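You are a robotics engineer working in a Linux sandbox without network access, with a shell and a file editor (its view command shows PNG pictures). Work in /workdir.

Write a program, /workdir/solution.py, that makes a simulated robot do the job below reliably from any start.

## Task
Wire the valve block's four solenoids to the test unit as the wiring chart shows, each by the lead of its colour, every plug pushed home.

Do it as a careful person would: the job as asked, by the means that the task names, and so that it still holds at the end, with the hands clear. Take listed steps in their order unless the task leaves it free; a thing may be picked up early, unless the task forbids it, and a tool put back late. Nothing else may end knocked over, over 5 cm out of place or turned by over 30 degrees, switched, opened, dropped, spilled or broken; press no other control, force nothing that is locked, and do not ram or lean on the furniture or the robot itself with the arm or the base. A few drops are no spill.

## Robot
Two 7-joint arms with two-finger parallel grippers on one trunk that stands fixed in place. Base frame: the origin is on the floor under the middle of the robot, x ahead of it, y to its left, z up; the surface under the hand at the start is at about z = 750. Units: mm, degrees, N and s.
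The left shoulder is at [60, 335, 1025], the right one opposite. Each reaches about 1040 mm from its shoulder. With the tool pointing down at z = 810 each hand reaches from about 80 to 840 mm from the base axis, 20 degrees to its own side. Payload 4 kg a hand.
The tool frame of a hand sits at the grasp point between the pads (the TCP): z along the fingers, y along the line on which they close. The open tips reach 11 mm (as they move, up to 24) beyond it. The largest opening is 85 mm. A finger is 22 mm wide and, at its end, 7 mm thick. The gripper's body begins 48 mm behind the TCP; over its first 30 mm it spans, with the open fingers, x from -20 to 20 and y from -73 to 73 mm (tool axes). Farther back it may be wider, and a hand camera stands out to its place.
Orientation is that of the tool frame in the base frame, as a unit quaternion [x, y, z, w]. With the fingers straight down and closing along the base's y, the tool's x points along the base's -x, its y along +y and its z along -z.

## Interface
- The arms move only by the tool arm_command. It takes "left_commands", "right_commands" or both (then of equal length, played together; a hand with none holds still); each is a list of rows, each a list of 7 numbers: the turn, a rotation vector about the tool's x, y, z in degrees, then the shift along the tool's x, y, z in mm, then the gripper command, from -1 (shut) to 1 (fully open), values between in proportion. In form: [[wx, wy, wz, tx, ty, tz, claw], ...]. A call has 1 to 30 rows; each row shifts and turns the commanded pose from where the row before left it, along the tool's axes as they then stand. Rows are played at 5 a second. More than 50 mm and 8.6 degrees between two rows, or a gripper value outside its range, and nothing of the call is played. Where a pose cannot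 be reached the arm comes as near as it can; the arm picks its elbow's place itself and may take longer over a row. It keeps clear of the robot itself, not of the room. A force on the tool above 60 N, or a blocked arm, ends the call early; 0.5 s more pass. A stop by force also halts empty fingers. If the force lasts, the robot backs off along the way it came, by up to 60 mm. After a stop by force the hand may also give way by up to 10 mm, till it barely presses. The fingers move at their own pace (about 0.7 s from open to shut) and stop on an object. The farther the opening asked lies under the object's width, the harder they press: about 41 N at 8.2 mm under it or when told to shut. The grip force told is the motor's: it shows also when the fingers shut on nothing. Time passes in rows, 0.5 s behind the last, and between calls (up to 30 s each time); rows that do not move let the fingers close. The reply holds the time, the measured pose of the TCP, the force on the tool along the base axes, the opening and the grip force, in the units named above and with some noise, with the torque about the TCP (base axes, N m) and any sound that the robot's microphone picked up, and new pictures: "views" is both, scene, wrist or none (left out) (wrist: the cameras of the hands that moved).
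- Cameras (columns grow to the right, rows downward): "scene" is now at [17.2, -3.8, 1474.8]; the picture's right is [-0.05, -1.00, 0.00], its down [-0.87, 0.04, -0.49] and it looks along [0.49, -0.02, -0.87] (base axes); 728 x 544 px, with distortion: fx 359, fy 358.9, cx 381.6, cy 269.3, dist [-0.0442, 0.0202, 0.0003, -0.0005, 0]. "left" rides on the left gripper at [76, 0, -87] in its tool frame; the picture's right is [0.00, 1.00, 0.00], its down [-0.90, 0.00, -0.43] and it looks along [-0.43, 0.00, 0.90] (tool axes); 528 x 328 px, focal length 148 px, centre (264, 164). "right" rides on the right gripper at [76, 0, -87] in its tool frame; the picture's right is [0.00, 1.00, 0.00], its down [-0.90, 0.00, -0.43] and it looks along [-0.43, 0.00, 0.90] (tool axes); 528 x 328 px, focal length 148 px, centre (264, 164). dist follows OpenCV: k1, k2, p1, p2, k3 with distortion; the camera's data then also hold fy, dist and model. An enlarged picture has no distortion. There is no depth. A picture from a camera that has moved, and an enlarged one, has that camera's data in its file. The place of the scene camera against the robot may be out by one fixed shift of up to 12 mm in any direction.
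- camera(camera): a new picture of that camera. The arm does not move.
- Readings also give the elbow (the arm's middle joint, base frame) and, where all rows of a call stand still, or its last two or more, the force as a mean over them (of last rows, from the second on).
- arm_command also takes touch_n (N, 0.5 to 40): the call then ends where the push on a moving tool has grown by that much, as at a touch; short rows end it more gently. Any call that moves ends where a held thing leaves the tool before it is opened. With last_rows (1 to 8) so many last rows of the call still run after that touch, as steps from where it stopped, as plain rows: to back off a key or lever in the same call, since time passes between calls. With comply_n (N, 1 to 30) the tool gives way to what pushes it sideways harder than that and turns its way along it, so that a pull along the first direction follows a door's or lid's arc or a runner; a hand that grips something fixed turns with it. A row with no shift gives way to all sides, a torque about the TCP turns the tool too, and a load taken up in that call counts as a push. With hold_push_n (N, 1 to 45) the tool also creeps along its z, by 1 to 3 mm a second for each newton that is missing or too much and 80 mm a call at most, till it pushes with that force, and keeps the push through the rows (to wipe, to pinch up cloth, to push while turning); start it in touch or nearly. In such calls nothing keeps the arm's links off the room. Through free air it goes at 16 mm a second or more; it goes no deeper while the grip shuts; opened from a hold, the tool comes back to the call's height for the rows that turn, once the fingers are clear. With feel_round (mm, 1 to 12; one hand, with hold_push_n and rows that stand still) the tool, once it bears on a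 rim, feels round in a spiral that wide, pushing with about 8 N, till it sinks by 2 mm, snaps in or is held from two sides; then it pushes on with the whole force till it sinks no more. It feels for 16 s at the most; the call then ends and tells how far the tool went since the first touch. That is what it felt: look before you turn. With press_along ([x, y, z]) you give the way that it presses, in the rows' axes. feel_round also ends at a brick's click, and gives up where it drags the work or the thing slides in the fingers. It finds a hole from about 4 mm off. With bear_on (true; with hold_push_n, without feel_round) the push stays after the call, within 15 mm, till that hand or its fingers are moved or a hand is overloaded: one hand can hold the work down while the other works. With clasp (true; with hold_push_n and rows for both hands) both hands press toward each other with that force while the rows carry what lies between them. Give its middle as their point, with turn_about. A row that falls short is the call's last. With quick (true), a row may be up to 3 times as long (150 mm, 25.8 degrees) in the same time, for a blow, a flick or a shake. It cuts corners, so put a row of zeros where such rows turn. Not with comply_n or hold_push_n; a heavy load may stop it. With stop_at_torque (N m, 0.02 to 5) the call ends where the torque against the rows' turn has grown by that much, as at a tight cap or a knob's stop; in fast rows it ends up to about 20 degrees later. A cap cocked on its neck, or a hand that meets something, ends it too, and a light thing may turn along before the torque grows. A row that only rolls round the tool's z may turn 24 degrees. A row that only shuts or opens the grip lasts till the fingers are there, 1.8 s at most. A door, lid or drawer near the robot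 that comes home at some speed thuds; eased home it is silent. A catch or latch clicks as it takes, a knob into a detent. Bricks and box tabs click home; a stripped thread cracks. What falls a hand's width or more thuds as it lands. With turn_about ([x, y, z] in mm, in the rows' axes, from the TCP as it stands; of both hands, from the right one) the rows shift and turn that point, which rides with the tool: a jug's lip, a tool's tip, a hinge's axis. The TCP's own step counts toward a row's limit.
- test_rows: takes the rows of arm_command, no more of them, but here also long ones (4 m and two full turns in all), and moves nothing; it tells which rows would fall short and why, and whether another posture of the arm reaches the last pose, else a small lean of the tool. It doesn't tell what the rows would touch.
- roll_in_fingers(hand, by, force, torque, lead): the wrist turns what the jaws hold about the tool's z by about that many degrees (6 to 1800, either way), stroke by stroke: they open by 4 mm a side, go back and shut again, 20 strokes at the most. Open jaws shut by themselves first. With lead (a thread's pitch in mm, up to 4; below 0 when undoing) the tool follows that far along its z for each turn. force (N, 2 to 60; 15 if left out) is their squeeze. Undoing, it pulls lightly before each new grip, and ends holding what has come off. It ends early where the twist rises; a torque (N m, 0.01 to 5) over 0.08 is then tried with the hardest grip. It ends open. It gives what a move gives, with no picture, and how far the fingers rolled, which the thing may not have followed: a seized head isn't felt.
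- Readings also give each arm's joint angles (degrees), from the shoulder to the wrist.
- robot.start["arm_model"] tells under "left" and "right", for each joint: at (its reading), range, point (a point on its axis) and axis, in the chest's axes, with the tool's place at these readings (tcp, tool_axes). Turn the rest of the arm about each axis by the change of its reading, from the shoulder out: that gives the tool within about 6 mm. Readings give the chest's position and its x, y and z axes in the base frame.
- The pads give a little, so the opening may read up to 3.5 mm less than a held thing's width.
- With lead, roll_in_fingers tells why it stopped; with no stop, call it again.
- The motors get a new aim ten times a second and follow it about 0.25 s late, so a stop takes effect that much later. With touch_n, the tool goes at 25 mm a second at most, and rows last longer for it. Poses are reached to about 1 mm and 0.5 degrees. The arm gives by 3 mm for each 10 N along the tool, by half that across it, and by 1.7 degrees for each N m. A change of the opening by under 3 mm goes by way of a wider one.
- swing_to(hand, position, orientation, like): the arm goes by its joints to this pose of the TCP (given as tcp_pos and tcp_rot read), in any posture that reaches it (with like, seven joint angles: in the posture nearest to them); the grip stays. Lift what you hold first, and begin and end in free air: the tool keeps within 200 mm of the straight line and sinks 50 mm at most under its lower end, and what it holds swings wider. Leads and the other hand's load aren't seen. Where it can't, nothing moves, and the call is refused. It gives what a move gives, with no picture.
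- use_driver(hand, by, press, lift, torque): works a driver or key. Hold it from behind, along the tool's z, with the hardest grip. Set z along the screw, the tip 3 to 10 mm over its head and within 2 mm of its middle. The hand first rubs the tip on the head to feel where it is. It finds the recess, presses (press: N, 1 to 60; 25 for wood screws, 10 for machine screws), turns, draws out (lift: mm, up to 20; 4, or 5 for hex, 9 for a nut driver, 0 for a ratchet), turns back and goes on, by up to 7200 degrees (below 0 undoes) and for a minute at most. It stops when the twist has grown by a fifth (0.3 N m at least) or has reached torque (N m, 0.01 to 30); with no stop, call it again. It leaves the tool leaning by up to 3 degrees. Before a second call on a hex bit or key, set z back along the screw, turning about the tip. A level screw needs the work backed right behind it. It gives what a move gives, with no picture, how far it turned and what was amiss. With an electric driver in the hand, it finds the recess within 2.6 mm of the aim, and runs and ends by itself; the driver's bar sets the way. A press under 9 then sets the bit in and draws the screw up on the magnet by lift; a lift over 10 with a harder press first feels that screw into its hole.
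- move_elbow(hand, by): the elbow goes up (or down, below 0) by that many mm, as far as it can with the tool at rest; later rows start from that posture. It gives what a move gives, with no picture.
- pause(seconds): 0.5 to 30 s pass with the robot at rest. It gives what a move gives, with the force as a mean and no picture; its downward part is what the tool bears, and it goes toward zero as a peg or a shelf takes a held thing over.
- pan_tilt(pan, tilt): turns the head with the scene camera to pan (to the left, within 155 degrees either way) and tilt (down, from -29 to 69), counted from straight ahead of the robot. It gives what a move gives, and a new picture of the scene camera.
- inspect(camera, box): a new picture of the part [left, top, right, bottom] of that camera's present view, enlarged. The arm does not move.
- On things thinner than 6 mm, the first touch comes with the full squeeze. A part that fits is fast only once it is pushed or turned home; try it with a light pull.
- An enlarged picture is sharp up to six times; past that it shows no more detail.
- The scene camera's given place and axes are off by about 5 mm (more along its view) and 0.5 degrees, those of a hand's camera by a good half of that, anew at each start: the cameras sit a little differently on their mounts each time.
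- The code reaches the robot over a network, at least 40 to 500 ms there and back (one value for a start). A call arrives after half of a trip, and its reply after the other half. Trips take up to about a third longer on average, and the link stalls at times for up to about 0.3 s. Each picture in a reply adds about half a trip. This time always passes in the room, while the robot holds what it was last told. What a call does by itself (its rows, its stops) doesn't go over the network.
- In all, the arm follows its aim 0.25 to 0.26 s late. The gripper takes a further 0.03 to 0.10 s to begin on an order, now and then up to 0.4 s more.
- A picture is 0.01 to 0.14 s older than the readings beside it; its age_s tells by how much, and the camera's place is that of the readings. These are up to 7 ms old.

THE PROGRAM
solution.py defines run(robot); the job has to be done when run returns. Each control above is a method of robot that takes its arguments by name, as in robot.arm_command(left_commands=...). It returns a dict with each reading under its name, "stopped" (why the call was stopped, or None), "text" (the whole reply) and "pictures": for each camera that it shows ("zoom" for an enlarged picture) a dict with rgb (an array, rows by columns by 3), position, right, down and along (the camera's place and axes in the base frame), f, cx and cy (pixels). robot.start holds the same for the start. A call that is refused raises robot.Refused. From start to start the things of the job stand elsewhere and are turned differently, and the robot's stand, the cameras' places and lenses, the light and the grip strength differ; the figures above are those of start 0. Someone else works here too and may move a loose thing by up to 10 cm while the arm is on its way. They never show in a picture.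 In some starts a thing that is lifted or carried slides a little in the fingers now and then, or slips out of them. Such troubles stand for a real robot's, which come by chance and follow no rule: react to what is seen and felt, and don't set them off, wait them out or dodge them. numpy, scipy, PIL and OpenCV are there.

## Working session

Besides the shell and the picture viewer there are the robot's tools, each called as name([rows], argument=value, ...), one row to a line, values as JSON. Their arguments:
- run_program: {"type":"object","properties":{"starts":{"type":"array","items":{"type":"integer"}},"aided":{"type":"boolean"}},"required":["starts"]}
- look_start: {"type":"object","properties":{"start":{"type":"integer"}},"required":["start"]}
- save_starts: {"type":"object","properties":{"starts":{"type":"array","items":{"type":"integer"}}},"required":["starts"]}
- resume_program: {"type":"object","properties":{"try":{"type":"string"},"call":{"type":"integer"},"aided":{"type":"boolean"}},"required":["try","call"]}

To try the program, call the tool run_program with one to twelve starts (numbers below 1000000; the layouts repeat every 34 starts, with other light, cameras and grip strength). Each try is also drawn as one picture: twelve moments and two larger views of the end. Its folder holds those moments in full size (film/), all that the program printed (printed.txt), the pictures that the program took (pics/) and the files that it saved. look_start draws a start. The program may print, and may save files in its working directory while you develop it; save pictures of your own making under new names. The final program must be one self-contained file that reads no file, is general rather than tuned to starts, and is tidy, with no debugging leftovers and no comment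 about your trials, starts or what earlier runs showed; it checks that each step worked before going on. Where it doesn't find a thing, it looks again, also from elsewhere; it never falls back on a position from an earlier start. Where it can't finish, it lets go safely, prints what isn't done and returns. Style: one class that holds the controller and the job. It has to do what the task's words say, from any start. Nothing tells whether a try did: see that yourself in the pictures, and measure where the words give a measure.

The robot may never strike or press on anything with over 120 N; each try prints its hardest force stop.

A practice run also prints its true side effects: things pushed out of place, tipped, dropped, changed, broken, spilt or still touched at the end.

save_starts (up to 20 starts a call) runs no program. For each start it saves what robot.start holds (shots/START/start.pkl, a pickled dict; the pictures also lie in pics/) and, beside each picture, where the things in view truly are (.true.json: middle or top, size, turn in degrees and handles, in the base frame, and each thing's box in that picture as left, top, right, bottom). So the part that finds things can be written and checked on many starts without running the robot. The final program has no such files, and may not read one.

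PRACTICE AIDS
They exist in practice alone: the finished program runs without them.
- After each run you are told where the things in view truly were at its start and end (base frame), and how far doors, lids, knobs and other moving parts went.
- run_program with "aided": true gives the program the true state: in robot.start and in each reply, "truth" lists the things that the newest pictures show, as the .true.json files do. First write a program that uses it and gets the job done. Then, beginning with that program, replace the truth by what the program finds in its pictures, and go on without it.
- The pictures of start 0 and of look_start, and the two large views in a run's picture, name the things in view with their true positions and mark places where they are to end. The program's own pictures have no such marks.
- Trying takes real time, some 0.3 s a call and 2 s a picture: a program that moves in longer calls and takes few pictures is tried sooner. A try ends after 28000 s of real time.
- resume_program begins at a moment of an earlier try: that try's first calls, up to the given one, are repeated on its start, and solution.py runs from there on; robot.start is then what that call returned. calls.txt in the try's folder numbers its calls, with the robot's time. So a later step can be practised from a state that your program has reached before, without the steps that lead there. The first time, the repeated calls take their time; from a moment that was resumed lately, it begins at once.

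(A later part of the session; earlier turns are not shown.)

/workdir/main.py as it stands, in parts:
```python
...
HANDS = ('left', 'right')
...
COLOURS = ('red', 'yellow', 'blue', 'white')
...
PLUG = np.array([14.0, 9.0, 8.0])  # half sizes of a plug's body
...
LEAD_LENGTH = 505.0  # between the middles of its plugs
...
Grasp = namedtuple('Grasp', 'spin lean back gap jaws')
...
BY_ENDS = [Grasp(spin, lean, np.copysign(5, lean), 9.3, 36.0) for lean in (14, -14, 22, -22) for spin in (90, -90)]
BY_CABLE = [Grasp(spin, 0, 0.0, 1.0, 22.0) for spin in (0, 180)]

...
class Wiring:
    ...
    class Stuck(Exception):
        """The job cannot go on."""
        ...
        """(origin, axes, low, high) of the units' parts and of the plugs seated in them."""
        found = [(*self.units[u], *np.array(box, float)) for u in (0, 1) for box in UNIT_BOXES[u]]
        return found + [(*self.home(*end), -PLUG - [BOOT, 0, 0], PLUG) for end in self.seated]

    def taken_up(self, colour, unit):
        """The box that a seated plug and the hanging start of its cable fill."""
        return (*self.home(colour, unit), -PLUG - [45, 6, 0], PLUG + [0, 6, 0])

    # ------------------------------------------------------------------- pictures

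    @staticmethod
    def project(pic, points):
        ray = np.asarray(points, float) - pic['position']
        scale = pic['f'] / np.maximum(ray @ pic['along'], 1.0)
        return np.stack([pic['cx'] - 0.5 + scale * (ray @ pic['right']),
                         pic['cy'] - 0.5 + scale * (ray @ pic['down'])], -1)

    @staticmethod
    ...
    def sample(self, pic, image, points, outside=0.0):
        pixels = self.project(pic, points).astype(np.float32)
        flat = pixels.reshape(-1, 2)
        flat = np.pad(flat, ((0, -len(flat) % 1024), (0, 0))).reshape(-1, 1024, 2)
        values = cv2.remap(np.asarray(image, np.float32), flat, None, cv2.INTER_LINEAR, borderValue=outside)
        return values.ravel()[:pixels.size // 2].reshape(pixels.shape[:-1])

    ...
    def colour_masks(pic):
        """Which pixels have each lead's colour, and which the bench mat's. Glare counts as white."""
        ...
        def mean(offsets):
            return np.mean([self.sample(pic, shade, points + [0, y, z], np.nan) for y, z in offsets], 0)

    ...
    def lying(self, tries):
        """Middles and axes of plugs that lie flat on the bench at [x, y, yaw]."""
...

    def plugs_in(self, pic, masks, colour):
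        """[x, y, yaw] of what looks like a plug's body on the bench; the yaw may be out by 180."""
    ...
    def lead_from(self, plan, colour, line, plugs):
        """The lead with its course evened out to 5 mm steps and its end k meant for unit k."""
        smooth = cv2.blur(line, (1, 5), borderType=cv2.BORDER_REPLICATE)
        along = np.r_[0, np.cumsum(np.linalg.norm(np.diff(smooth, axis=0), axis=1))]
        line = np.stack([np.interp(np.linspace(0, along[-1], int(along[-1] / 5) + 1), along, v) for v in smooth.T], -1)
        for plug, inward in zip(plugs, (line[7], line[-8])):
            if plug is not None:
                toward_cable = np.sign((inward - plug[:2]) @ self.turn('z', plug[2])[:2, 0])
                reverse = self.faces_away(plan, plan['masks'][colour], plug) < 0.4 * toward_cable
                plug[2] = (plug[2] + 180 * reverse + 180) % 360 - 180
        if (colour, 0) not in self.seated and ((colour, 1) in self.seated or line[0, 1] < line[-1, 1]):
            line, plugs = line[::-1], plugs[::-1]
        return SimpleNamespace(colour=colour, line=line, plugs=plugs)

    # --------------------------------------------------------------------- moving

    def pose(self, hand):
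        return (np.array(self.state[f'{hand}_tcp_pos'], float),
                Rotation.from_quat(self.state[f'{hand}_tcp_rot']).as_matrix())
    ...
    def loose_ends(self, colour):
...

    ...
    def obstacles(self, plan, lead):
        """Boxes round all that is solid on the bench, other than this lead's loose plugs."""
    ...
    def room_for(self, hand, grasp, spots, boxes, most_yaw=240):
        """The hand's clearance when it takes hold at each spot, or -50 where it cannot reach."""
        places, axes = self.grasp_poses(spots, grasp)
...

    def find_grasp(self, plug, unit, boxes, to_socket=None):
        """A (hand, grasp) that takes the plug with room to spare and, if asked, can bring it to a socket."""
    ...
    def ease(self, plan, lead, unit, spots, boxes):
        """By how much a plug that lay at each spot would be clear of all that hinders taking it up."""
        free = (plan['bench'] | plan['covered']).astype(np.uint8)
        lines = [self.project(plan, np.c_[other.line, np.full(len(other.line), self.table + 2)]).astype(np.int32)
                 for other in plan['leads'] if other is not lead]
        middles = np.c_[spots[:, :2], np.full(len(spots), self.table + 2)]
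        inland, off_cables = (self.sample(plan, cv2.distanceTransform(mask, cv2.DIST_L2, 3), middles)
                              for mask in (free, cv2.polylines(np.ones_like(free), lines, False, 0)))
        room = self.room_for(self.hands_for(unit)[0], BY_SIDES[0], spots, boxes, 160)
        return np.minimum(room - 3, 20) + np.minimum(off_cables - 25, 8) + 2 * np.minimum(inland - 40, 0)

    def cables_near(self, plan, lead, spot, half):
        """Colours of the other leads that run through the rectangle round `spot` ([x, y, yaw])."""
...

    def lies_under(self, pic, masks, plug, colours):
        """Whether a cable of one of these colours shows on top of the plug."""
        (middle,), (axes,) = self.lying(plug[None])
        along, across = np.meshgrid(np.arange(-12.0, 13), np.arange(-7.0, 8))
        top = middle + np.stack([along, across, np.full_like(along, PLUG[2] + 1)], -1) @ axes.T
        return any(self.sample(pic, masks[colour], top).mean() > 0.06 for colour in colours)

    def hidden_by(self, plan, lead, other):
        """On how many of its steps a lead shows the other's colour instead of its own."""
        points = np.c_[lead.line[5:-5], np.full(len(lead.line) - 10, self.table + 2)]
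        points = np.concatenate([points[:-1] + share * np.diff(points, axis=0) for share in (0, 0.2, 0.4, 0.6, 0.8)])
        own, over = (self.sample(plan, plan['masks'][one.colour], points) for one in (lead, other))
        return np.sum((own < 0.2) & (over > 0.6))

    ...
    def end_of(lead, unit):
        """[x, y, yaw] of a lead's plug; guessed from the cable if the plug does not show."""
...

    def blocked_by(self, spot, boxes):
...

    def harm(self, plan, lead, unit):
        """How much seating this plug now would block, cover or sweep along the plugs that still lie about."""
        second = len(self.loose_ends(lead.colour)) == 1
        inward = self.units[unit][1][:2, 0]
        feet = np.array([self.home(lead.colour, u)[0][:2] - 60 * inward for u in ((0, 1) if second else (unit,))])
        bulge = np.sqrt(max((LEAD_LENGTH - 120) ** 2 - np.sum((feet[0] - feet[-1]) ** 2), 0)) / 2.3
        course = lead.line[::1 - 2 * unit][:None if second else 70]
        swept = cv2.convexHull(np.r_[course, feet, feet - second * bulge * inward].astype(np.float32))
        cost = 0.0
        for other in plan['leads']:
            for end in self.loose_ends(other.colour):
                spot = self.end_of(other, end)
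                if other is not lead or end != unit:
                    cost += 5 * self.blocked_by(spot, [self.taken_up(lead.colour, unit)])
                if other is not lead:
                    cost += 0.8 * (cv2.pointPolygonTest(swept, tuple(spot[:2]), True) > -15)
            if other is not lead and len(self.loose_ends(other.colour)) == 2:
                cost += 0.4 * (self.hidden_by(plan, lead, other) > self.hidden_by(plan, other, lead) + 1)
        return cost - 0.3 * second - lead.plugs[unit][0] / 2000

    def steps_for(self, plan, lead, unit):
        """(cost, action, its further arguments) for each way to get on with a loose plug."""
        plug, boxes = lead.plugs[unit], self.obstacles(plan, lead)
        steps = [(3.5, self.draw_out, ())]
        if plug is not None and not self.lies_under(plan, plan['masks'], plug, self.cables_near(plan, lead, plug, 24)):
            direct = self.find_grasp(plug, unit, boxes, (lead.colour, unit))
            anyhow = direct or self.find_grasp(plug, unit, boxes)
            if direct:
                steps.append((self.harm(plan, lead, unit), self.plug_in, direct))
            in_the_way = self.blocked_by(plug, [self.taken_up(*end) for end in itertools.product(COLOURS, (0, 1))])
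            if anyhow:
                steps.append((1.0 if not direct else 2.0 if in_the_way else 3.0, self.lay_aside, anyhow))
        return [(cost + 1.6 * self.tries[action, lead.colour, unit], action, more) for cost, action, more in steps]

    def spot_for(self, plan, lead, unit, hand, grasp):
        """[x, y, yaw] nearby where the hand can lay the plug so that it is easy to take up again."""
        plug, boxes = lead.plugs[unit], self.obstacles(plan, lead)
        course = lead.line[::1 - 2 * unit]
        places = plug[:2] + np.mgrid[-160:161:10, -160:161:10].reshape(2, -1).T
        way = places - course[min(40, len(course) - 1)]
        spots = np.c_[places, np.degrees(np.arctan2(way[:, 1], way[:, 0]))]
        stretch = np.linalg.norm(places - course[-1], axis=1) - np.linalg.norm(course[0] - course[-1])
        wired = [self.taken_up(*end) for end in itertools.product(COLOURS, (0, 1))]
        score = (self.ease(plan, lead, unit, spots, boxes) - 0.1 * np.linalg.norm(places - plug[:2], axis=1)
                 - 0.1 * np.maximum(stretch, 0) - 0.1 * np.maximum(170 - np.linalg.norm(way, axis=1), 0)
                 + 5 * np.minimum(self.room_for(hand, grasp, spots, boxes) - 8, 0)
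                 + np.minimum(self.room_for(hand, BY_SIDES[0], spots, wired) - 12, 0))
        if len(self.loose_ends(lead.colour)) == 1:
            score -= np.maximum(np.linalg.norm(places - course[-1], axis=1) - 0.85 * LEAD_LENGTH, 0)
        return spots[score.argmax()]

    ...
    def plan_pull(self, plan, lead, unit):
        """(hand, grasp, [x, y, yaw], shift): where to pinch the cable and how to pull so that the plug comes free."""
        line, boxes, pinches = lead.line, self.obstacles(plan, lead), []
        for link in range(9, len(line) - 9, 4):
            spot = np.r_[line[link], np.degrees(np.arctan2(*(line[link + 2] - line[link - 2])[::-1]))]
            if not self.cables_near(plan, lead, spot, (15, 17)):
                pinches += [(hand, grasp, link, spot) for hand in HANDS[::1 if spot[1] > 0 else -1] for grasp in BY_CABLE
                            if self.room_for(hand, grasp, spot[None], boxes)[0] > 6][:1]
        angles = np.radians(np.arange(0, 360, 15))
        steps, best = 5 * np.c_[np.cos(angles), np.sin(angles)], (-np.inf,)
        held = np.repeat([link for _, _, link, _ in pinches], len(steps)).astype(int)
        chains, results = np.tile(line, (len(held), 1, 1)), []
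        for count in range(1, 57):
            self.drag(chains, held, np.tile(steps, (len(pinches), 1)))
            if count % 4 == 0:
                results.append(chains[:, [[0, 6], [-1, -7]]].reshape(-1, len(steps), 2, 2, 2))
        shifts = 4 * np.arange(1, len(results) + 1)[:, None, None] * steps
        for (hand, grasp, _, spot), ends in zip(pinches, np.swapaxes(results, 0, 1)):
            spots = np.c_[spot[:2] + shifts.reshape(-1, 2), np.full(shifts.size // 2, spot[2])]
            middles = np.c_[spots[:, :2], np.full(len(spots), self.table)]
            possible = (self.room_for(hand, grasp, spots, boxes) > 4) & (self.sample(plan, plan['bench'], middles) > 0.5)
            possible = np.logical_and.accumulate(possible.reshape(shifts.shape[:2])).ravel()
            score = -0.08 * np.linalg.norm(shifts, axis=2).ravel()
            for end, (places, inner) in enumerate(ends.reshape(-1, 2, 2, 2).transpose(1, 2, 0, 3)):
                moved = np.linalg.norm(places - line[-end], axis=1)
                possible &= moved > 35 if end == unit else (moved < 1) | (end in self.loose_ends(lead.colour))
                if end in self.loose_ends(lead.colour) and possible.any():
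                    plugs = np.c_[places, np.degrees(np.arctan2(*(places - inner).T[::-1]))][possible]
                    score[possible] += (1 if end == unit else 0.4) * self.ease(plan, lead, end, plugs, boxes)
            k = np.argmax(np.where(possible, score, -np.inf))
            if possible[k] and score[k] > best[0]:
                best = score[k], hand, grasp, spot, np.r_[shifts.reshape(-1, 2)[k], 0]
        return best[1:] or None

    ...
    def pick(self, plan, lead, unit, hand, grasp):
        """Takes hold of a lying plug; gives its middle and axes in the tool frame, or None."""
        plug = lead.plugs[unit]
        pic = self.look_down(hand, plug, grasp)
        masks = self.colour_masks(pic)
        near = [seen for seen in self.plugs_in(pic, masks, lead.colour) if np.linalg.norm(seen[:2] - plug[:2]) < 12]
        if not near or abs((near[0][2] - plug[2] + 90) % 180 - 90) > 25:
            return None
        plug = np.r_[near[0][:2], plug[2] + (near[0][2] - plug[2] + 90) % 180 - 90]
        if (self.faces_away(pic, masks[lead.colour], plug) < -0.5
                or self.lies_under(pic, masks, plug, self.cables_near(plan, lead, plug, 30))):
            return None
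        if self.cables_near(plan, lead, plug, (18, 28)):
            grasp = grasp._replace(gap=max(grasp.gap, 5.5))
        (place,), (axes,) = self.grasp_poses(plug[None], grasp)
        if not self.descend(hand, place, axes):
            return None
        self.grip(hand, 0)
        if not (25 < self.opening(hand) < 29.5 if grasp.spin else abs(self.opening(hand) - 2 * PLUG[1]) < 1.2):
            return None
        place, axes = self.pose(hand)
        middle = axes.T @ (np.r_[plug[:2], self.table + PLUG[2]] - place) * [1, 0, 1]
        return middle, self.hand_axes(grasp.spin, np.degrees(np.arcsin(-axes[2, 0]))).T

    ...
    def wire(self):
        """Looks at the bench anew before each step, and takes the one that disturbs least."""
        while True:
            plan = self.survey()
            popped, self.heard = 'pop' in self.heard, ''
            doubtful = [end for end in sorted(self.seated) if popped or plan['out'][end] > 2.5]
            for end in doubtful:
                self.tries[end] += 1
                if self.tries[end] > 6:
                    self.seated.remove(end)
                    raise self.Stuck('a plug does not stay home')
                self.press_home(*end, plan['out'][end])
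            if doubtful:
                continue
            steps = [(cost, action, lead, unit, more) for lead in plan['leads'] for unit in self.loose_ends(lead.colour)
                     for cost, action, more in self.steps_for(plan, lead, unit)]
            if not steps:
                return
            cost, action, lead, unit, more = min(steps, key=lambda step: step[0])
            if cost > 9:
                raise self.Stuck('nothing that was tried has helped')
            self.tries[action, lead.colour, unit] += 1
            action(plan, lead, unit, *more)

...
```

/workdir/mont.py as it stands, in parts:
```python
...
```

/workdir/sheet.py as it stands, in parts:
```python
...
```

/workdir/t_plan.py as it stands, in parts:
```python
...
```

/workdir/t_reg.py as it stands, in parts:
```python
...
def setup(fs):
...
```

View /workdir/v/b.png

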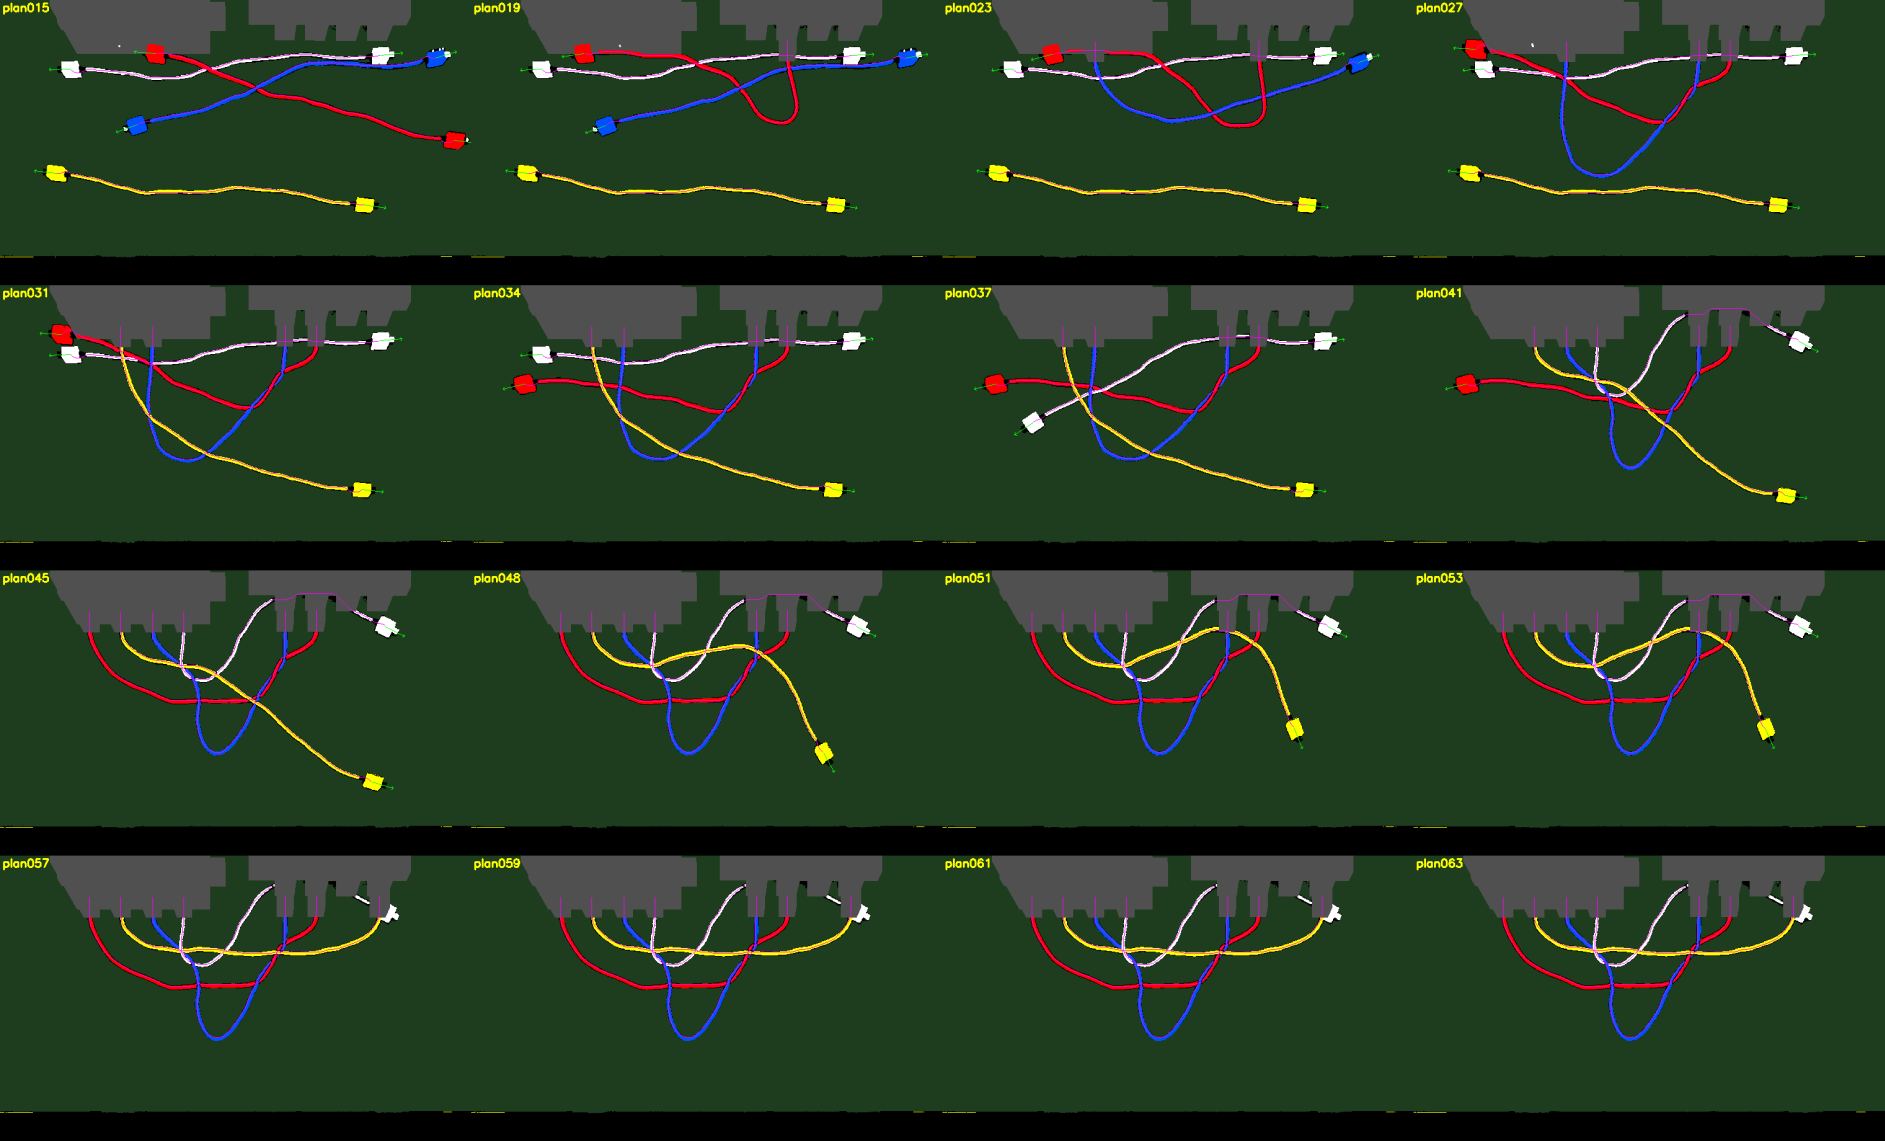

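```bash
cd /workdir && python3 - <<'E'
s=open('main.py').read()
def rep(a,b,n=1):
    global s
    assert s.count(a)==n,(a,s.count(a))
    s=s.replace(a,b)
def between(a,b,new):
    global s
    i=s.index(a); j=s.index(b,i); s=s[:i]+new+s[j:]
rep("""        return np.minimum(room - 3, 20) + np.minimum(off_cables - 25, 8) + 2 * np.minimum(inland - 40, 0)
""","""        margins = np.minimum([room - 3, off_cables - 15, inland - 30], 20)
        return margins.min(0) + 0.1 * margins.mean(0)
""")
rep("""            line, plugs = line[::-1], plugs[::-1]
""","""            line, plugs = line[::-1], plugs[::-1]
        unseen = [unit for unit in self.loose_ends(colour) if plugs[unit] is None]
        for unit in unseen:
            line = line[::2 * unit - 1]
            links = np.arange(1, (LEAD_LENGTH + 20 - along[-1]) / 5 / len(unseen))
            line = np.r_[line, line[-1] + np.outer(links, line[-1] - line[-5]) / 4][::2 * unit - 1]
""")
rep("""        return cost - 0.3 * second - lead.plugs[unit][0] / 2000
""","""        if second:
            return cost - 0.3
        other_end = self.end_of(lead, 1 - unit)[:2]
        slack = np.linalg.norm(lead.plugs[unit][:2] - other_end) - np.linalg.norm(feet[0] - other_end) - 60
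        return cost + max(slack, 0) / 100 - lead.plugs[unit][0] / 2000
""")
rep('''"""How much seating this plug now would block, cover or sweep along the plugs that still lie about."""''',
    '''"""How much seating this plug now would block, cover, sweep or push the plugs that still lie about."""''')
between("    def steps_for(","    def spot_for(",'''    def steps_for(self, plan, lead, unit):
        """(cost, action, its further arguments) for each way to get on with a loose plug.

        A plug that the units or the wiring hem in is freed first, before more cables lie over it.
        """
        plug, end, boxes = lead.plugs[unit], (lead.colour, unit), self.obstacles(plan, lead)
        direct = anyhow = None
        hemmed_in = plug is None
        if plug is not None:
            over = [colour for colour in self.cables_near(plan, lead, plug, 24)
                    if self.lies_under(plan, plan['masks'][colour], plug)]
            hemmed_in = (any(not self.loose_ends(colour) for colour in over)
                         or not self.find_grasp(plug, unit, self.boxes() + [self.taken_up(*e) for e in self.seated], end))
            if not over:
                direct = self.find_grasp(plug, unit, boxes, end)
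                anyhow = direct or self.find_grasp(plug, unit, boxes)
        steps = []
        if direct:
            steps.append((self.harm(plan, lead, unit), self.plug_in, direct))
        if anyhow and (not direct or self.tries[self.plug_in, end] or self.blocked_by(plug, self.wired())):
            steps.append((-2.0 if hemmed_in else 2.0 if direct else 1.0, self.lay_aside, anyhow))
        if not anyhow or self.tries[self.lay_aside, end]:
            steps.append((-0.6 if hemmed_in else 3.0, self.draw_out, ()))
        return [(cost + 1.2 * self.tries[action, end], action, more) for cost, action, more in steps
                if self.tries[action, end] < 5]

''')
rep('''        wired = [self.taken_up(*end) for end in itertools.product(COLOURS, (0, 1))]
''','')
rep("spots, wired) - 12","spots, self.wired()) - 12")
rep('''    # ------------------------------------------------------------------- pictures
''','''    def wired(self):
        return [self.taken_up(*end) for end in itertools.product(COLOURS, (0, 1))]

    # ------------------------------------------------------------------- pictures
''')
between("    def lies_under(","    def hidden_by(",'''    def lies_under(self, pic, mask, plug):
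        """Whether a cable of that mask shows on top of the plug."""
        (middle,), (axes,) = self.lying(plug[None])
        along, across = np.meshgrid(np.arange(-12.0, 13), np.arange(-7.0, 8))
        top = middle + np.stack([along, across, np.full_like(along, PLUG[2] + 1)], -1) @ axes.T
        return self.sample(pic, mask, top).mean() > 0.06

''')
rep("""                or self.lies_under(pic, masks, plug, self.cables_near(plan, lead, plug, 30))):""",
"""                or any(self.lies_under(pic, masks[colour], plug) for colour in self.cables_near(plan, lead, plug, 30))):""")
rep("""            if not self.cables_near(plan, lead, spot, (15, 17)):
                pinches += [(hand, grasp, link, spot) for hand in HANDS[::1 if spot[1] > 0 else -1] for grasp in BY_CABLE
                            if self.room_for(hand, grasp, spot[None], boxes)[0] > 6][:1]
""","""            pinches += [(hand, grasp, link, spot) for hand in HANDS[::1 if spot[1] > 0 else -1] for grasp in BY_CABLE
                        if self.room_for(hand, grasp, spot[None], boxes)[0] > 6][:1]
""")
between("            score = -0.08 * np.linalg.norm(shifts","            k = np.argmax(np.where(possible",'''            score = -0.02 * np.linalg.norm(shifts, axis=2).ravel() - sum(
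                12 * bool(self.cables_near(plan, lead, spot, half)) for half in ((15, 18), (13, 10), (11, 5)))
            for end, (places, inner) in enumerate(ends.reshape(-1, 2, 2, 2).transpose(1, 2, 0, 3)):
                moved = np.linalg.norm(places - line[-end], axis=1)
                possible &= moved > 35 if end == unit else (moved < 1) | (end in self.loose_ends(lead.colour))
                if end in self.loose_ends(lead.colour) and possible.any():
                    plugs = np.c_[places, np.degrees(np.arctan2(*(places - inner).T[::-1]))][possible]
                    ease, moved = self.ease(plan, lead, end, plugs, boxes), moved[possible]
                    score[possible] += (np.where(ease > 3, 35 + ease - 0.06 * moved, ease + 0.05 * moved)
                                        * (1 if end == unit else 0.3))
''')
rep("""            if cost > 9:
                raise self.Stuck('nothing that was tried has helped')
            self.tries[action, lead.colour, unit] += 1
""","""            self.tries[action, (lead.colour, unit)] += 1
""")
rep("cost, action, lead, unit, more = min(","_, action, lead, unit, more = min(")
rep("BY_CABLE = [Grasp(spin, 0, 0.0, 1.0, 22.0)","BY_CABLE = [Grasp(spin, 0, 0.0, 1.0, 16.0)")
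open('main.py','w').write(s)
E
python3 t_plan.py -p 010_start0:15 010_start0:19 010_start0:46 010_start6:15 010_start6:41 010_start6:57 | cut -c1-210
```

```text
runs/010_start0/p015_scene_survey.pkl
  red0 [367. 258.  83.] plug:0.3(l,0,14) pull ('left', array([332.,   1., -90.]), array([ -0., -40.,   0.])) 2.0s
  red1 [ 283. -233.  -97.] plug:10.3(r,0,14) pull ('right', array([ 299., -153., -109.]), array([28., 28.,  0.])) 2.1s
  yellow0 [237. 223. 104.] plug:0.3(l,0,14) pull ('right', array([248., 180., -81.]), array([ 28., -28.,   0.])) 1.7s
  yellow1 [ 350. -262.  -77.] plug:-0.2(r,0,14) pull ('left', array([250., 160., -92.]), array([58., 16.,  0.])) 1.8s
  blue0 [539. 295.  89.] lay_:-2.0(l,90,14) pull ('right', array([ 486., -119., -106.]), array([-156.,  -90.,    0.])) 0.8s
  blue1 [ 473. -197.  -93.] plug:5.2(r,0,14) lay_:2.0(r,0,14) spot [ 393. -177. -128.] 0.3s pull ('right', array([ 482., -139., -100.]), array([-69., -40.,   0.])) 0.8s
  white0 [462. 310.  97.] plug:2.0(l,0,14) pull ('left', array([462., 127., -77.]), array([-69.,  40.,   0.])) 1.1s
  white1 [ 514. -184.  -81.] lay_:-2.0(r,90,14) pull ('left', array([510., -87., -92.]), array([-160.,    0.,    0.])) 1.1s
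runs/010_start0/p019_scene_survey.pkl
  red0 [367. 258.  82.] plug:0.3(l,0,14) pull ('left', array([332.,   1., -90.]), array([ -0., -40.,   0.])) 1.7s
  red1 [ 283. -233.  -98.] plug:5.3(r,0,14) pull ('right', array([ 299., -153., -109.]), array([28., 28.,  0.])) 2.1s
  yellow0 [237. 223. 104.] plug:0.3(l,0,14) pull ('right', array([248., 180., -82.]), array([ 28., -28.,   0.])) 1.9s
  yellow1 [ 350. -262.  -77.] plug:-0.2(r,0,14) pull ('left', array([250., 160., -92.]), array([58., 16.,  0.])) 1.8s
  blue0 [538. 295.  89.] lay_:-2.0(l,90,14) pull ('left', array([ 514.,  -44., -111.]), array([-208., -120.,    0.])) 0.8s
  blue1 [ 474. -198.  -95.] plug:-0.2(r,0,14) lay_:2.0(r,0,14) spot [ 394. -158. -131.] 0.3s pull ('right', array([ 486., -120., -106.]), array([-139.,  -80.,    0.])) 0.8s
  white1 None draw:-0.6 pull ('right', array([ 412., -112.,  -35.]), array([-113.,  113.,    0.])) 1.1s
runs/010_start0/p046_scene_survey.pkl
  white1 None draw:-0.6 pull ('right', array([367., -56., -48.]), array([-26.,  97.,   0.])) 1.1s
runs/010_start6/p015_scene_survey.pkl
  red0 [523. 166.  84.] lay_:-2.0(l,-90,22) pull ('right', array([460., -26., -98.]), array([ -57., -213.,    0.])) 2.0s
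  red1 [ 385. -311.  -96.] plug:2.0(r,0,14) pull ('right', array([ 456.,  -65., -102.]), array([-99., -99.,   0.])) 2.1s
  yellow0 [332. 325.  84.] plug:0.8(l,0,14) pull ('left', array([304., 168., -90.]), array([-20., -35.,   0.])) 1.9s
  yellow1 [ 281. -167.  -97.] plug:4.9(r,0,14) pull ('left', array([304., 188., -98.]), array([ 0., 40.,  0.])) 1.9s
  blue0 [409. 197. 109.] plug:4.8(l,0,14) lay_:2.0(l,0,14) spot [389. 187. 115.] 0.2s pull ('left', array([460.,  39., -75.]), array([-10., -39.,   0.])) 1.2s
  blue1 [ 516. -282.  -73.] plug:2.4(r,0,14) pull ('left', array([425., 154., -79.]), array([-58., -16.,   0.])) 1.2s
  white0 [498. 301.  91.] lay_:-2.0(l,-90,14) pull ('left', array([518.,  25., -84.]), array([-220.,    0.,    0.])) 0.5s
  white1 [ 521. -194.  -85.] lay_:-2.0(r,90,14) pull ('left', array([518.,  25., -84.]), array([-141.,  141.,    0.])) 0.4s
runs/010_start6/p041_scene_survey.pkl
  red0 [451. 330. 103.] plug:-0.3(l,0,14) pull ('left', array([460., 288., -90.]), array([-20., -35.,   0.])) 1.0s
  yellow1 [ 273. -180.  -97.] plug:4.7(r,0,14) pull ('right', array([ 303.,  -93., -123.]), array([35., 20.,  0.])) 1.2s
  white1 [ 519. -201. -118.] draw:-0.6 pull ('left', array([470.,  50., -35.]), array([-69.,  40.,   0.])) 0.5s
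runs/010_start6/p057_scene_survey.pkl
  white1 None draw:-0.6 pull ('left', array([488.,  39., -24.]), array([-87.,  50.,   0.])) 0.5s
```

```bash
cd /workdir && cat main.py dbg.py > solution.py
```

```text
(no output)
```

run_program(starts=[0,6,9,12,13,14], aided=true)

```text
start 0: the program ran to its end; ended at 443 s after 222 calls; force stops 0; side effects: none; picture: runs/011_start0/film.png
truly, at the start (base frame, mm): red lead middle [328.0, 11.0, 753.0]; red plug middle [368.0, 255.0, 758.0], turned -10.0 degrees; red plug middle [285.0, -232.0, 758.0], turned 175.0 degrees; yellow lead middle [289.0, -21.0, 754.0]; yellow plug middle [238.0, 221.0, 758.0], turned 14.0 degrees; yellow plug middle [350.0, -261.0, 758.0], turned -168.0 degrees; blue lead middle [516.0, 46.0, 753.0]; blue plug middle [540.0, 293.0, 758.0], turned -3.0 degrees; blue plug middle [474.0, -197.0, 758.0], turned 177.0 degrees; white lead middle [484.0, 62.0, 754.0]; white plug middle [464.0, 309.0, 758.0], turned 7.0 degrees; white plug middle [514.0, -184.0, 758.0], turned -172.0 degrees; needle bearing middle [435.0, 410.0, 760.0], turned -90.0 degrees; planet pinion middle [500.0, 400.0, 760.0], turned -90.0 degrees; pinion washer middle [375.0, 410.0, 762.0], turned -90.0 degrees; pin cap middle [320.0, 410.0, 755.0], turned -90.0 degrees
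truly, at the end (base frame, mm): red lead middle [427.0, -7.0, 777.0]; red plug middle [522.0, 162.0, 792.0], turned -89.0 degrees; red plug middle [522.0, -186.0, 793.0], turned -90.0 degrees; yellow lead middle [446.0, -82.0, 778.0]; yellow plug middle [522.0, 114.0, 791.0], turned -89.0 degrees; yellow plug middle [522.0, -282.0, 792.0], turned -90.0 degrees; blue lead middle [424.0, -25.0, 770.0]; blue plug middle [522.0, 67.0, 792.0], turned -90.0 degrees; blue plug middle [522.0, -139.0, 792.0], turned -88.0 degrees; white lead middle [409.0, -91.0, 766.0]; white plug middle [522.0, 18.0, 792.0], turned -90.0 degrees; white plug middle [522.0, -234.0, 792.0], turned -91.0 degrees; lugged steel plate middle [396.0, -665.0, 812.0], turned -90.0 degrees; lugged steel plate middle [436.0, -665.0, 812.0], turned -90.0 degrees; splined hub middle [370.0, -540.0, 774.0], turned -90.0 degrees; pinion washer middle [375.0, 470.0, 762.0], turned -90.0 degrees
seated 8 elbow 1238.7 aside-b0E aside-w1E b1@30 b0 w1 w0 y1 y0 r0 r1

start 6: the program ran to its end; ended at 574 s after 264 calls; force stops 0; side effects: none; picture: runs/011_start6/film.png
truly, at the start (base frame, mm): red lead middle [452.0, -71.0, 753.0]; red plug middle [524.0, 167.0, 758.0], turned -8.0 degrees; red plug middle [385.0, -310.0, 758.0], turned 173.0 degrees; yellow lead middle [307.0, 80.0, 753.0]; yellow plug middle [332.0, 327.0, 758.0], turned -6.0 degrees; yellow plug middle [281.0, -166.0, 758.0], turned 174.0 degrees; blue lead middle [478.0, -39.0, 754.0]; blue plug middle [409.0, 198.0, 758.0], turned 18.0 degrees; blue plug middle [516.0, -281.0, 758.0], turned -168.0 degrees; white lead middle [508.0, 56.0, 753.0]; white plug middle [499.0, 303.0, 758.0], turned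 2.0 degrees; white plug middle [519.0, -191.0, 758.0], turned -178.0 degrees; planet pinion middle [500.0, 500.0, 760.0], turned -90.0 degrees; needle bearing middle [435.0, 510.0, 760.0], turned -90.0 degrees; pinion washer middle [375.0, 510.0, 762.0], turned -90.0 degrees; pin cap middle [320.0, 510.0, 755.0], turned -90.0 degrees
truly, at the end (base frame, mm): red lead middle [428.0, 93.0, 774.0]; red plug middle [522.0, 262.0, 792.0], turned -90.0 degrees; red plug middle [522.0, -86.0, 793.0], turned -90.0 degrees; yellow lead middle [449.0, 17.0, 777.0]; yellow plug middle [522.0, 214.0, 792.0], turned -90.0 degrees; yellow plug middle [522.0, -182.0, 792.0], turned -91.0 degrees; blue lead middle [405.0, 46.0, 768.0]; blue plug middle [522.0, 166.0, 792.0], turned -90.0 degrees; blue plug middle [522.0, -38.0, 792.0], turned -89.0 degrees; white lead middle [420.0, 24.0, 767.0]; white plug middle [522.0, 118.0, 792.0], turned -90.0 degrees; white plug middle [522.0, -134.0, 792.0], turned -91.0 degrees; lugged steel plate middle [396.0, -565.0, 812.0], turned -90.0 degrees; lugged steel plate middle [436.0, -565.0, 812.0], turned -90.0 degrees; lugged steel plate middle [476.0, -565.0, 812.0], turned -90.0 degrees; lugged steel plate middle [516.0, -565.0, 812.0], turned -90.0 degrees
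seated 8 elbow 1313.3 aside-r0E aside-w0E aside-w1E w1 y1 b0 y0 b1 w0 r0 r1

start 9: the program ran to its end; ended at 428 s after 229 calls; force stops 0; side effects: none; picture: runs/011_start9/film.png
truly, at the start (base frame, mm): red lead middle [368.0, -41.0, 753.0]; red plug middle [321.0, 202.0, 758.0], turned 12.0 degrees; red plug middle [409.0, -284.0, 758.0], turned -174.0 degrees; yellow lead middle [360.0, 109.0, 753.0]; yellow plug middle [328.0, 356.0, 758.0], turned 10.0 degrees; yellow plug middle [383.0, -138.0, 758.0], turned -178.0 degrees; blue lead middle [518.0, 128.0, 753.0]; blue plug middle [482.0, 374.0, 758.0], turned 8.0 degrees; blue plug middle [553.0, -117.0, 758.0], turned -172.0 degrees; white lead middle [506.0, -7.0, 753.0]; white plug middle [480.0, 240.0, 758.0], turned 6.0 degrees; white plug middle [533.0, -253.0, 758.0], turned -174.0 degrees; pinion washer middle [425.0, 510.0, 762.0], turned -90.0 degrees; pin cap middle [370.0, 510.0, 755.0], turned -90.0 degrees; needle bearing middle [485.0, 510.0, 760.0], turned -90.0 degrees
truly, at the end (base frame, mm): red lead middle [477.0, 93.0, 776.0]; red plug middle [572.0, 262.0, 792.0], turned -90.0 degrees; red plug middle [572.0, -86.0, 792.0], turned -91.0 degrees; yellow lead middle [497.0, 17.0, 783.0]; yellow plug middle [572.0, 214.0, 793.0], turned -90.0 degrees; yellow plug middle [572.0, -181.0, 793.0], turned -91.0 degrees; blue lead middle [454.0, 84.0, 766.0]; blue plug middle [572.0, 166.0, 792.0], turned -90.0 degrees; blue plug middle [572.0, -38.0, 792.0], turned -90.0 degrees; white lead middle [458.0, 1.0, 768.0]; white plug middle [572.0, 118.0, 792.0], turned -90.0 degrees; white plug middle [572.0, -134.0, 792.0], turned -90.0 degrees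; lugged steel plate middle [446.0, -565.0, 812.0], turned -90.0 degrees; lugged steel plate middle [486.0, -565.0, 812.0], turned -90.0 degrees; lugged steel plate middle [526.0, -565.0, 812.0], turned -90.0 degrees; splined hub middle [420.0, -440.0, 774.0], turned -90.0 degrees
seated 8 elbow 1179.2 aside-b1E w1 b1 y1 w0 b0 r1 aside-r0E r0 y0

start 12: the program ran to its end; ended at 484 s after 269 calls; force stops 0; side effects: none; picture: runs/011_start12/film.png
truly, at the start (base frame, mm): red lead middle [264.0, 69.0, 753.0]; red plug middle [275.0, 316.0, 758.0], turned -3.0 degrees; red plug middle [253.0, -179.0, 758.0], turned 177.0 degrees; yellow lead middle [477.0, 128.0, 753.0]; yellow plug middle [445.0, 371.0, 758.0], turned 7.0 degrees; yellow plug middle [511.0, -116.0, 758.0], turned -174.0 degrees; blue lead middle [411.0, -14.0, 753.0]; blue plug middle [411.0, 234.0, 758.0], turned 0.0 degrees; blue plug middle [412.0, -262.0, 758.0], turned -180.0 degrees; white lead middle [506.0, 101.0, 754.0]; white plug middle [508.0, 345.0, 758.0], turned 19.0 degrees; white plug middle [446.0, -138.0, 758.0], turned 170.0 degrees; planet pinion middle [500.0, 500.0, 760.0], turned -90.0 degrees; needle bearing middle [435.0, 510.0, 760.0], turned -90.0 degrees; wiring chart middle [761.0, -10.0, 883.0], turned -91.0 degrees; pinion washer middle [375.0, 510.0, 762.0], turned -90.0 degrees
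truly, at the end (base frame, mm): red lead middle [428.0, 94.0, 776.0]; red plug middle [522.0, 262.0, 793.0], turned -90.0 degrees; red plug middle [522.0, -85.0, 793.0], turned -91.0 degrees; yellow lead middle [451.0, 18.0, 776.0]; yellow plug middle [522.0, 214.0, 793.0], turned -90.0 degrees; yellow plug middle [522.0, -182.0, 792.0], turned -91.0 degrees; blue lead middle [400.0, 75.0, 769.0]; blue plug middle [522.0, 166.0, 792.0], turned -90.0 degrees; blue plug middle [522.0, -38.0, 793.0], turned -90.0 degrees; white lead middle [408.0, 6.0, 766.0]; white plug middle [522.0, 118.0, 792.0], turned -90.0 degrees; white plug middle [522.0, -134.0, 792.0], turned -90.0 degrees; lugged steel plate middle [396.0, -565.0, 812.0], turned -90.0 degrees; lugged steel plate middle [436.0, -565.0, 812.0], turned -90.0 degrees; lugged steel plate middle [476.0, -565.0, 812.0], turned -90.0 degrees; lugged steel plate middle [516.0, -565.0, 812.0], turned -90.0 degrees
seated 8 elbow 1298.2 aside-y1E aside-w0E w1 aside-w0E y1 w0 r1 aside-y0E y0 b0 r0 b1

start 13: the program ran to its end; ended at 438 s after 234 calls; force stops 0; side effects: none; picture: runs/011_start13/film.png
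truly, at the start (base frame, mm): red lead middle [295.0, -84.0, 753.0]; red plug middle [310.0, 164.0, 758.0], turned -3.0 degrees; red plug middle [280.0, -332.0, 758.0], turned 177.0 degrees; yellow lead middle [452.0, 4.0, 754.0]; yellow plug middle [423.0, 244.0, 758.0], turned -5.0 degrees; yellow plug middle [501.0, -237.0, 758.0], turned -171.0 degrees; blue lead middle [455.0, -149.0, 754.0]; blue plug middle [509.0, 77.0, 758.0], turned -37.0 degrees; blue plug middle [457.0, -394.0, 758.0], turned 179.0 degrees; white lead middle [415.0, -64.0, 753.0]; white plug middle [468.0, 174.0, 758.0], turned -20.0 degrees; white plug middle [375.0, -307.0, 758.0], turned 169.0 degrees; planet pinion middle [500.0, 400.0, 760.0], turned -90.0 degrees; needle bearing middle [435.0, 410.0, 760.0], turned -90.0 degrees; pinion washer middle [375.0, 410.0, 762.0], turned -90.0 degrees; planet pinion middle [500.0, 470.0, 760.0], turned -90.0 degrees
truly, at the end (base frame, mm): red lead middle [427.0, -7.0, 778.0]; red plug middle [522.0, 162.0, 792.0], turned -89.0 degrees; red plug middle [522.0, -186.0, 793.0], turned -90.0 degrees; yellow lead middle [453.0, -82.0, 771.0]; yellow plug middle [522.0, 114.0, 792.0], turned -90.0 degrees; yellow plug middle [522.0, -281.0, 792.0], turned -92.0 degrees; blue lead middle [404.0, -52.0, 768.0]; blue plug middle [522.0, 66.0, 792.0], turned -90.0 degrees; blue plug middle [522.0, -138.0, 792.0], turned -89.0 degrees; white lead middle [407.0, -93.0, 769.0]; white plug middle [522.0, 18.0, 792.0], turned -90.0 degrees; white plug middle [522.0, -233.0, 792.0], turned -91.0 degrees; lugged steel plate middle [396.0, -665.0, 812.0], turned -90.0 degrees; splined hub middle [370.0, -540.0, 774.0], turned -90.0 degrees;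 lugged steel plate middle [436.0, -665.0, 812.0], turned -90.0 degrees; pinion washer middle [375.0, 530.0, 762.0], turned -90.0 degrees
seated 8 elbow 1307.5 aside-y1E aside-b0E y1 b0 b1 w1 y0 w0 r0 r1

start 14: the program ran to its end; ended at 447 s after 249 calls; force stops 0; side effects: none; picture: runs/011_start14/film.png
truly, at the start (base frame, mm): red lead middle [329.0, -65.0, 754.0]; red plug middle [382.0, 160.0, 758.0], turned -30.0 degrees; red plug middle [349.0, -306.0, 758.0], turned -180.0 degrees; yellow lead middle [343.0, 67.0, 753.0]; yellow plug middle [301.0, 294.0, 758.0], turned -6.0 degrees; yellow plug middle [411.0, -158.0, 758.0], turned -180.0 degrees; blue lead middle [430.0, 36.0, 753.0]; blue plug middle [399.0, 282.0, 758.0], turned 7.0 degrees; blue plug middle [460.0, -210.0, 758.0], turned -173.0 degrees; white lead middle [570.0, -87.0, 753.0]; white plug middle [530.0, 158.0, 758.0], turned 9.0 degrees; white plug middle [610.0, -332.0, 758.0], turned -171.0 degrees; pinion washer middle [425.0, 410.0, 762.0], turned -90.0 degrees; needle bearing middle [485.0, 410.0, 760.0], turned -90.0 degrees; pin cap middle [370.0, 410.0, 755.0], turned -90.0 degrees; planet pinion middle [550.0, 400.0, 760.0], turned -90.0 degrees
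truly, at the end (base frame, mm): red lead middle [478.0, -8.0, 769.0]; red plug middle [571.0, 162.0, 792.0], turned -88.0 degrees; red plug middle [572.0, -185.0, 792.0], turned -91.0 degrees; yellow lead middle [498.0, -82.0, 780.0]; yellow plug middle [572.0, 114.0, 792.0], turned -89.0 degrees; yellow plug middle [572.0, -281.0, 792.0], turned -92.0 degrees; blue lead middle [452.0, -17.0, 768.0]; blue plug middle [572.0, 66.0, 793.0], turned -90.0 degrees; blue plug middle [572.0, -138.0, 792.0], turned -90.0 degrees; white lead middle [461.0, -89.0, 769.0]; white plug middle [572.0, 18.0, 793.0], turned -90.0 degrees; white plug middle [572.0, -233.0, 792.0], turned -91.0 degrees; splined hub middle [420.0, -540.0, 774.0], turned -90.0 degrees; lugged steel plate middle [446.0, -665.0, 812.0], turned -90.0 degrees; pinion washer middle [425.0, 470.0, 762.0], turned -90.0 degrees; pinion washer middle [425.0, 530.0, 762.0], turned -90.0 degrees
seated 8 elbow 1284.8 aside-w0E aside-w1E !pick(36) aside-w1E !pick(36) draw-w1 w1 b1 r0 y1 r1 y0 w0 b0
```

```bash
cd /workdir; grep -n -A9 "PICK right white 1" runs/011_start14/log.txt | cut -c1-200 | head -34; grep -h "INHAND" runs/011_start*/log.txt | awk '{print}' | sed 's/.*axes) //' | cut -c1-32 | tr '\n' ';' | cut -c1-1800
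```

```text
67:PICK right white 1 [ 600.4 -316.1  -29.4] (-90.0, -14.0, -5.0, 9.3, 36.0)
68-   #44 t70 arm_c r  [564.6, -381.6, 908.3] F[-0.3, 0.1, 0.4] o35.7 j[0, 34, 10, 86, -6, 61, 72] e1372  
69-   pic p019_right_pick
70-PICK FAILED
71-   #46 t71 arm_c r  [564.4, -381.9, 908.7] F[-0.5, -0.6, 0.0] o35.7 j[0, 34, 10, 86, -6, 61, 72] e1372  
72-   #47 t73 arm_c r  [400.8, -499.4, 1079.3] F[-0.4, 0.7, 0.5] o35.7 j[-23, 9, 4, 90, -1, 81, 137] e1439  
73-   pic p020_scene_survey
74-   pic p021_scene_survey
75-SURVEY #49 plan021 red L510 [381, 161, 61] [347, -305, -88] | yellow L510 [301, 296, 83] [410, -157, -89] | blue L510 [399, 284, 96] [459, -210, -83] | white L510 [440, 150, 121] [600, -316, -30] o
76-  opt red 0 [(0.6, 'plug')]
--
86:PICK right white 1 [ 600.5 -316.1  -30.1] (-90.0, -14.0, -5.0, 9.3, 36.0)
87-   #50 t78 arm_c r  [560.9, -383.3, 909.0] F[0.0, -0.3, 0.8] o35.7 j[0, 33, 10, 87, -6, 60, 72] e1374  
88-   pic p022_right_pick
89-PICK FAILED
90-   #52 t80 arm_c r  [560.4, -383.2, 909.2] F[0.4, 0.3, 0.2] o35.7 j[0, 33, 10, 87, -6, 60, 72] e1376  
91-   #53 t82 arm_c r  [400.4, -500.2, 1079.6] F[-0.4, -1.1, 0.7] o35.7 j[-24, 10, 4, 90, -1, 81, 137] e1443  
92-   pic p023_scene_survey
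93-   pic p024_scene_survey
94-SURVEY #55 plan024 red L510 [382, 161, 60] [347, -305, -88] | yellow L510 [301, 296, 83] [410, -157, -89] | blue L510 [399, 284, 95] [459, -210, -83] | white L510 [440, 150, 121] [601, -316, -30] o
95-  opt red 0 [(0.6, 'plug')]
--
132:PICK right white 1 [ 489.5 -152.6  -40.4] (0.0, 14.0, 2.0, 2.0, 30.0)
133-   #75 t129 arm_c r  [548.2, -202.6, 909.2] F[0.6, -0.4, 0.3] o30.4 j[19, 34, 7, 86, -5, 61, 129] e1375  
134-   pic p028_right_pick
135-   #77 t131 arm_c r  [483.5, -147.9, 886.2] F[-0.9, -0.3, -0.7] o30.4 j[42, 28, 14, 104, 9, 44, 103] e1395  
136-   #78 t135 arm_c r touch5 [482.0, -148.1, 799.1] F[0.3, 0.0, -0.4] o30.4 j[42, 38, 15, 109, 9, 30, 101] e1356  
137-   #79 t137 arm_c r touch4 [483.2, -148.4, 778.8] F[0.6, 0.2, -0.3] o30.4 j[42, 40, 14, 109, 9, 27, 101] e1345  
138-   #80 t138 arm_c r touch4 [483.3, -148.0, 777.6] F[-0.5, 0.1, -0.2] o30.4 j[42, 40, 14, 109, 9, 27, 101] e1345  
139-   #81 t139 arm_c r  [483.3, -148.1, 777.6] F[-0.8, -0.7, 0.1] o18.1 j[42, 40, 14, 109, 9, 27, 101] e1345  
140-   #82 t142 arm_c r touch6 [483.7, -146.4, 832.0] F[0.5, -0.5, -0.7] o18.1 j[41, 34, 14, 107, 10, 36, 101] e1373  
141-   #83 t146 arm_c r touch6 [522.9, -233.7, 838.6] F[0.7, 0.0, -0.3] o18.1 j[9, 30, -7, 113, 17, 24, 151] e1389  
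[ 1.4  0.4 -0.2] tilt 91 yaw -91;[-0.4  0.1 -0.2] tilt 90 yaw -90;[ 0.5 -0.4  0.5] tilt 90 yaw -91;[-1.   0.4 -0.1] tilt 90 yaw -90;[ 0.1 -0.4 -0.8] tilt 94 yaw -90;[-0.7  0.5 -1.5] tilt 97 yaw -90;[-1.  -0.4  0.2] tilt 91 yaw -89;[ 0.5 -0.1  0.1] tilt 90 yaw -91;[ 0.1 -0.1 -0.2] tilt 91 yaw -90;[ 0.3 -0.   0.2] tilt 90 yaw -90;[-0.8  0.1  0. ] tilt 90 yaw -90;[-0.3 -0.  -0.7] tilt 90 yaw -91;[-1.2 -0.3 -0.4] tilt 90 yaw -90;[-2.6  0.4 -0.9] tilt 90 yaw -89;[-1.8 -0.1 -0.6] tilt 90 yaw -90;[-0.1  0.3  0.1] tilt 90 yaw -90;[ 0.4 -0.2  0.7] tilt 90 yaw -91;[ 1.7  0.2 -0.4] tilt 90 yaw -89;[-0.5 -0.1 -0.2] tilt 90 yaw -90;[ 0.7 -0.3  0.6] tilt 90 yaw -90;[1.3 0.2 0.6] tilt 89 yaw -89.0 ;[0.5 0.2 0.7] tilt 90 yaw -89.0 ;[1.1 0.6 0.6] tilt 90 yaw -89.0 ;[-0.2 -0.3 -0.1] tilt 90 yaw -90;[ 0.7 -0.3 -0.1] tilt 90 yaw -90;[ 1.3  0.4 -0.6] tilt 95 yaw -90;[-1.3  0.2  0.6] tilt 89 yaw -90;[ 0.4 -0.3  0.2] tilt 90 yaw -90;[ 0.5 -0.2 -0.3] tilt 90 yaw -90;[ 0.2 -0.1  0.3] tilt 91 yaw -89;[-1.  -0.2 -0.1] tilt 90 yaw -90;[-0.8  0.2 -0.5] tilt 90 yaw -89;[-0.2 -0.2  0.4] tilt 90 yaw -91;[ 0.   0.4 -0.3] tilt 95 yaw -90;[ 2.  -0.5  1. ] tilt 91 yaw -89;[ 0.9 -0.   1. ] tilt 90 yaw -89;[ 1.2 -0.4 -0.7] tilt 90 yaw -90;[ 2.1 -0.3  1. ] tilt 90 yaw -90;[ 1.2 -0.4 -0. ] tilt 89 yaw -90;[-0.4  0.2  0.1] tilt 90 yaw -91;[-1.   0.1  0.5] tilt 90 yaw -90;[ 0.1  0.4 -0.4] tilt 91 yaw -90;[-0.3  0.3  0.5] tilt 89 yaw -90;[ 1.4  0.6 -0.5] tilt 90 yaw -89;[ 1.6  0.5 -0.7] tilt 93 yaw -90;[-1.  -0.3  0. ] tilt 90 yaw -90;[1.1 0.3 1. ] tilt 86 yaw -90.0 ;[ 1.6 -0.1 -0.4] tilt 90 yaw -90;
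```

```bash
cd /workdir && python3 sheet.py runs/011_start14 3 0.9 19 22 28; python3 - <<'E'
from t_reg import *
for f in ('runs/011_start14/p019_right_pick.pkl',):
    w,(p,)=setup([f]); m=w.colour_masks(p)
    print(w.plugs_in(p,m,'white'),[ (t['centre'],t['yaw']) for t in p['truth'] if t['name']=='white plug'])
    cv2.imwrite('v/a.png',np.hstack([p['rgb'][...,::-1],np.dstack([m['white']]*3).astype(np.uint8)*255]))
E
```

```text
[array([ 668.39830181, -298.28472456,  -12.32      ]), array([ 664.09888035, -313.22102656,   85.04906667]), array([ 607.6191278 , -313.57526098,  -76.0144    ])] [([440.0, 149.0, 758.0], 32.0), ([608.0, -314.0, 758.0], -166.0)]
```

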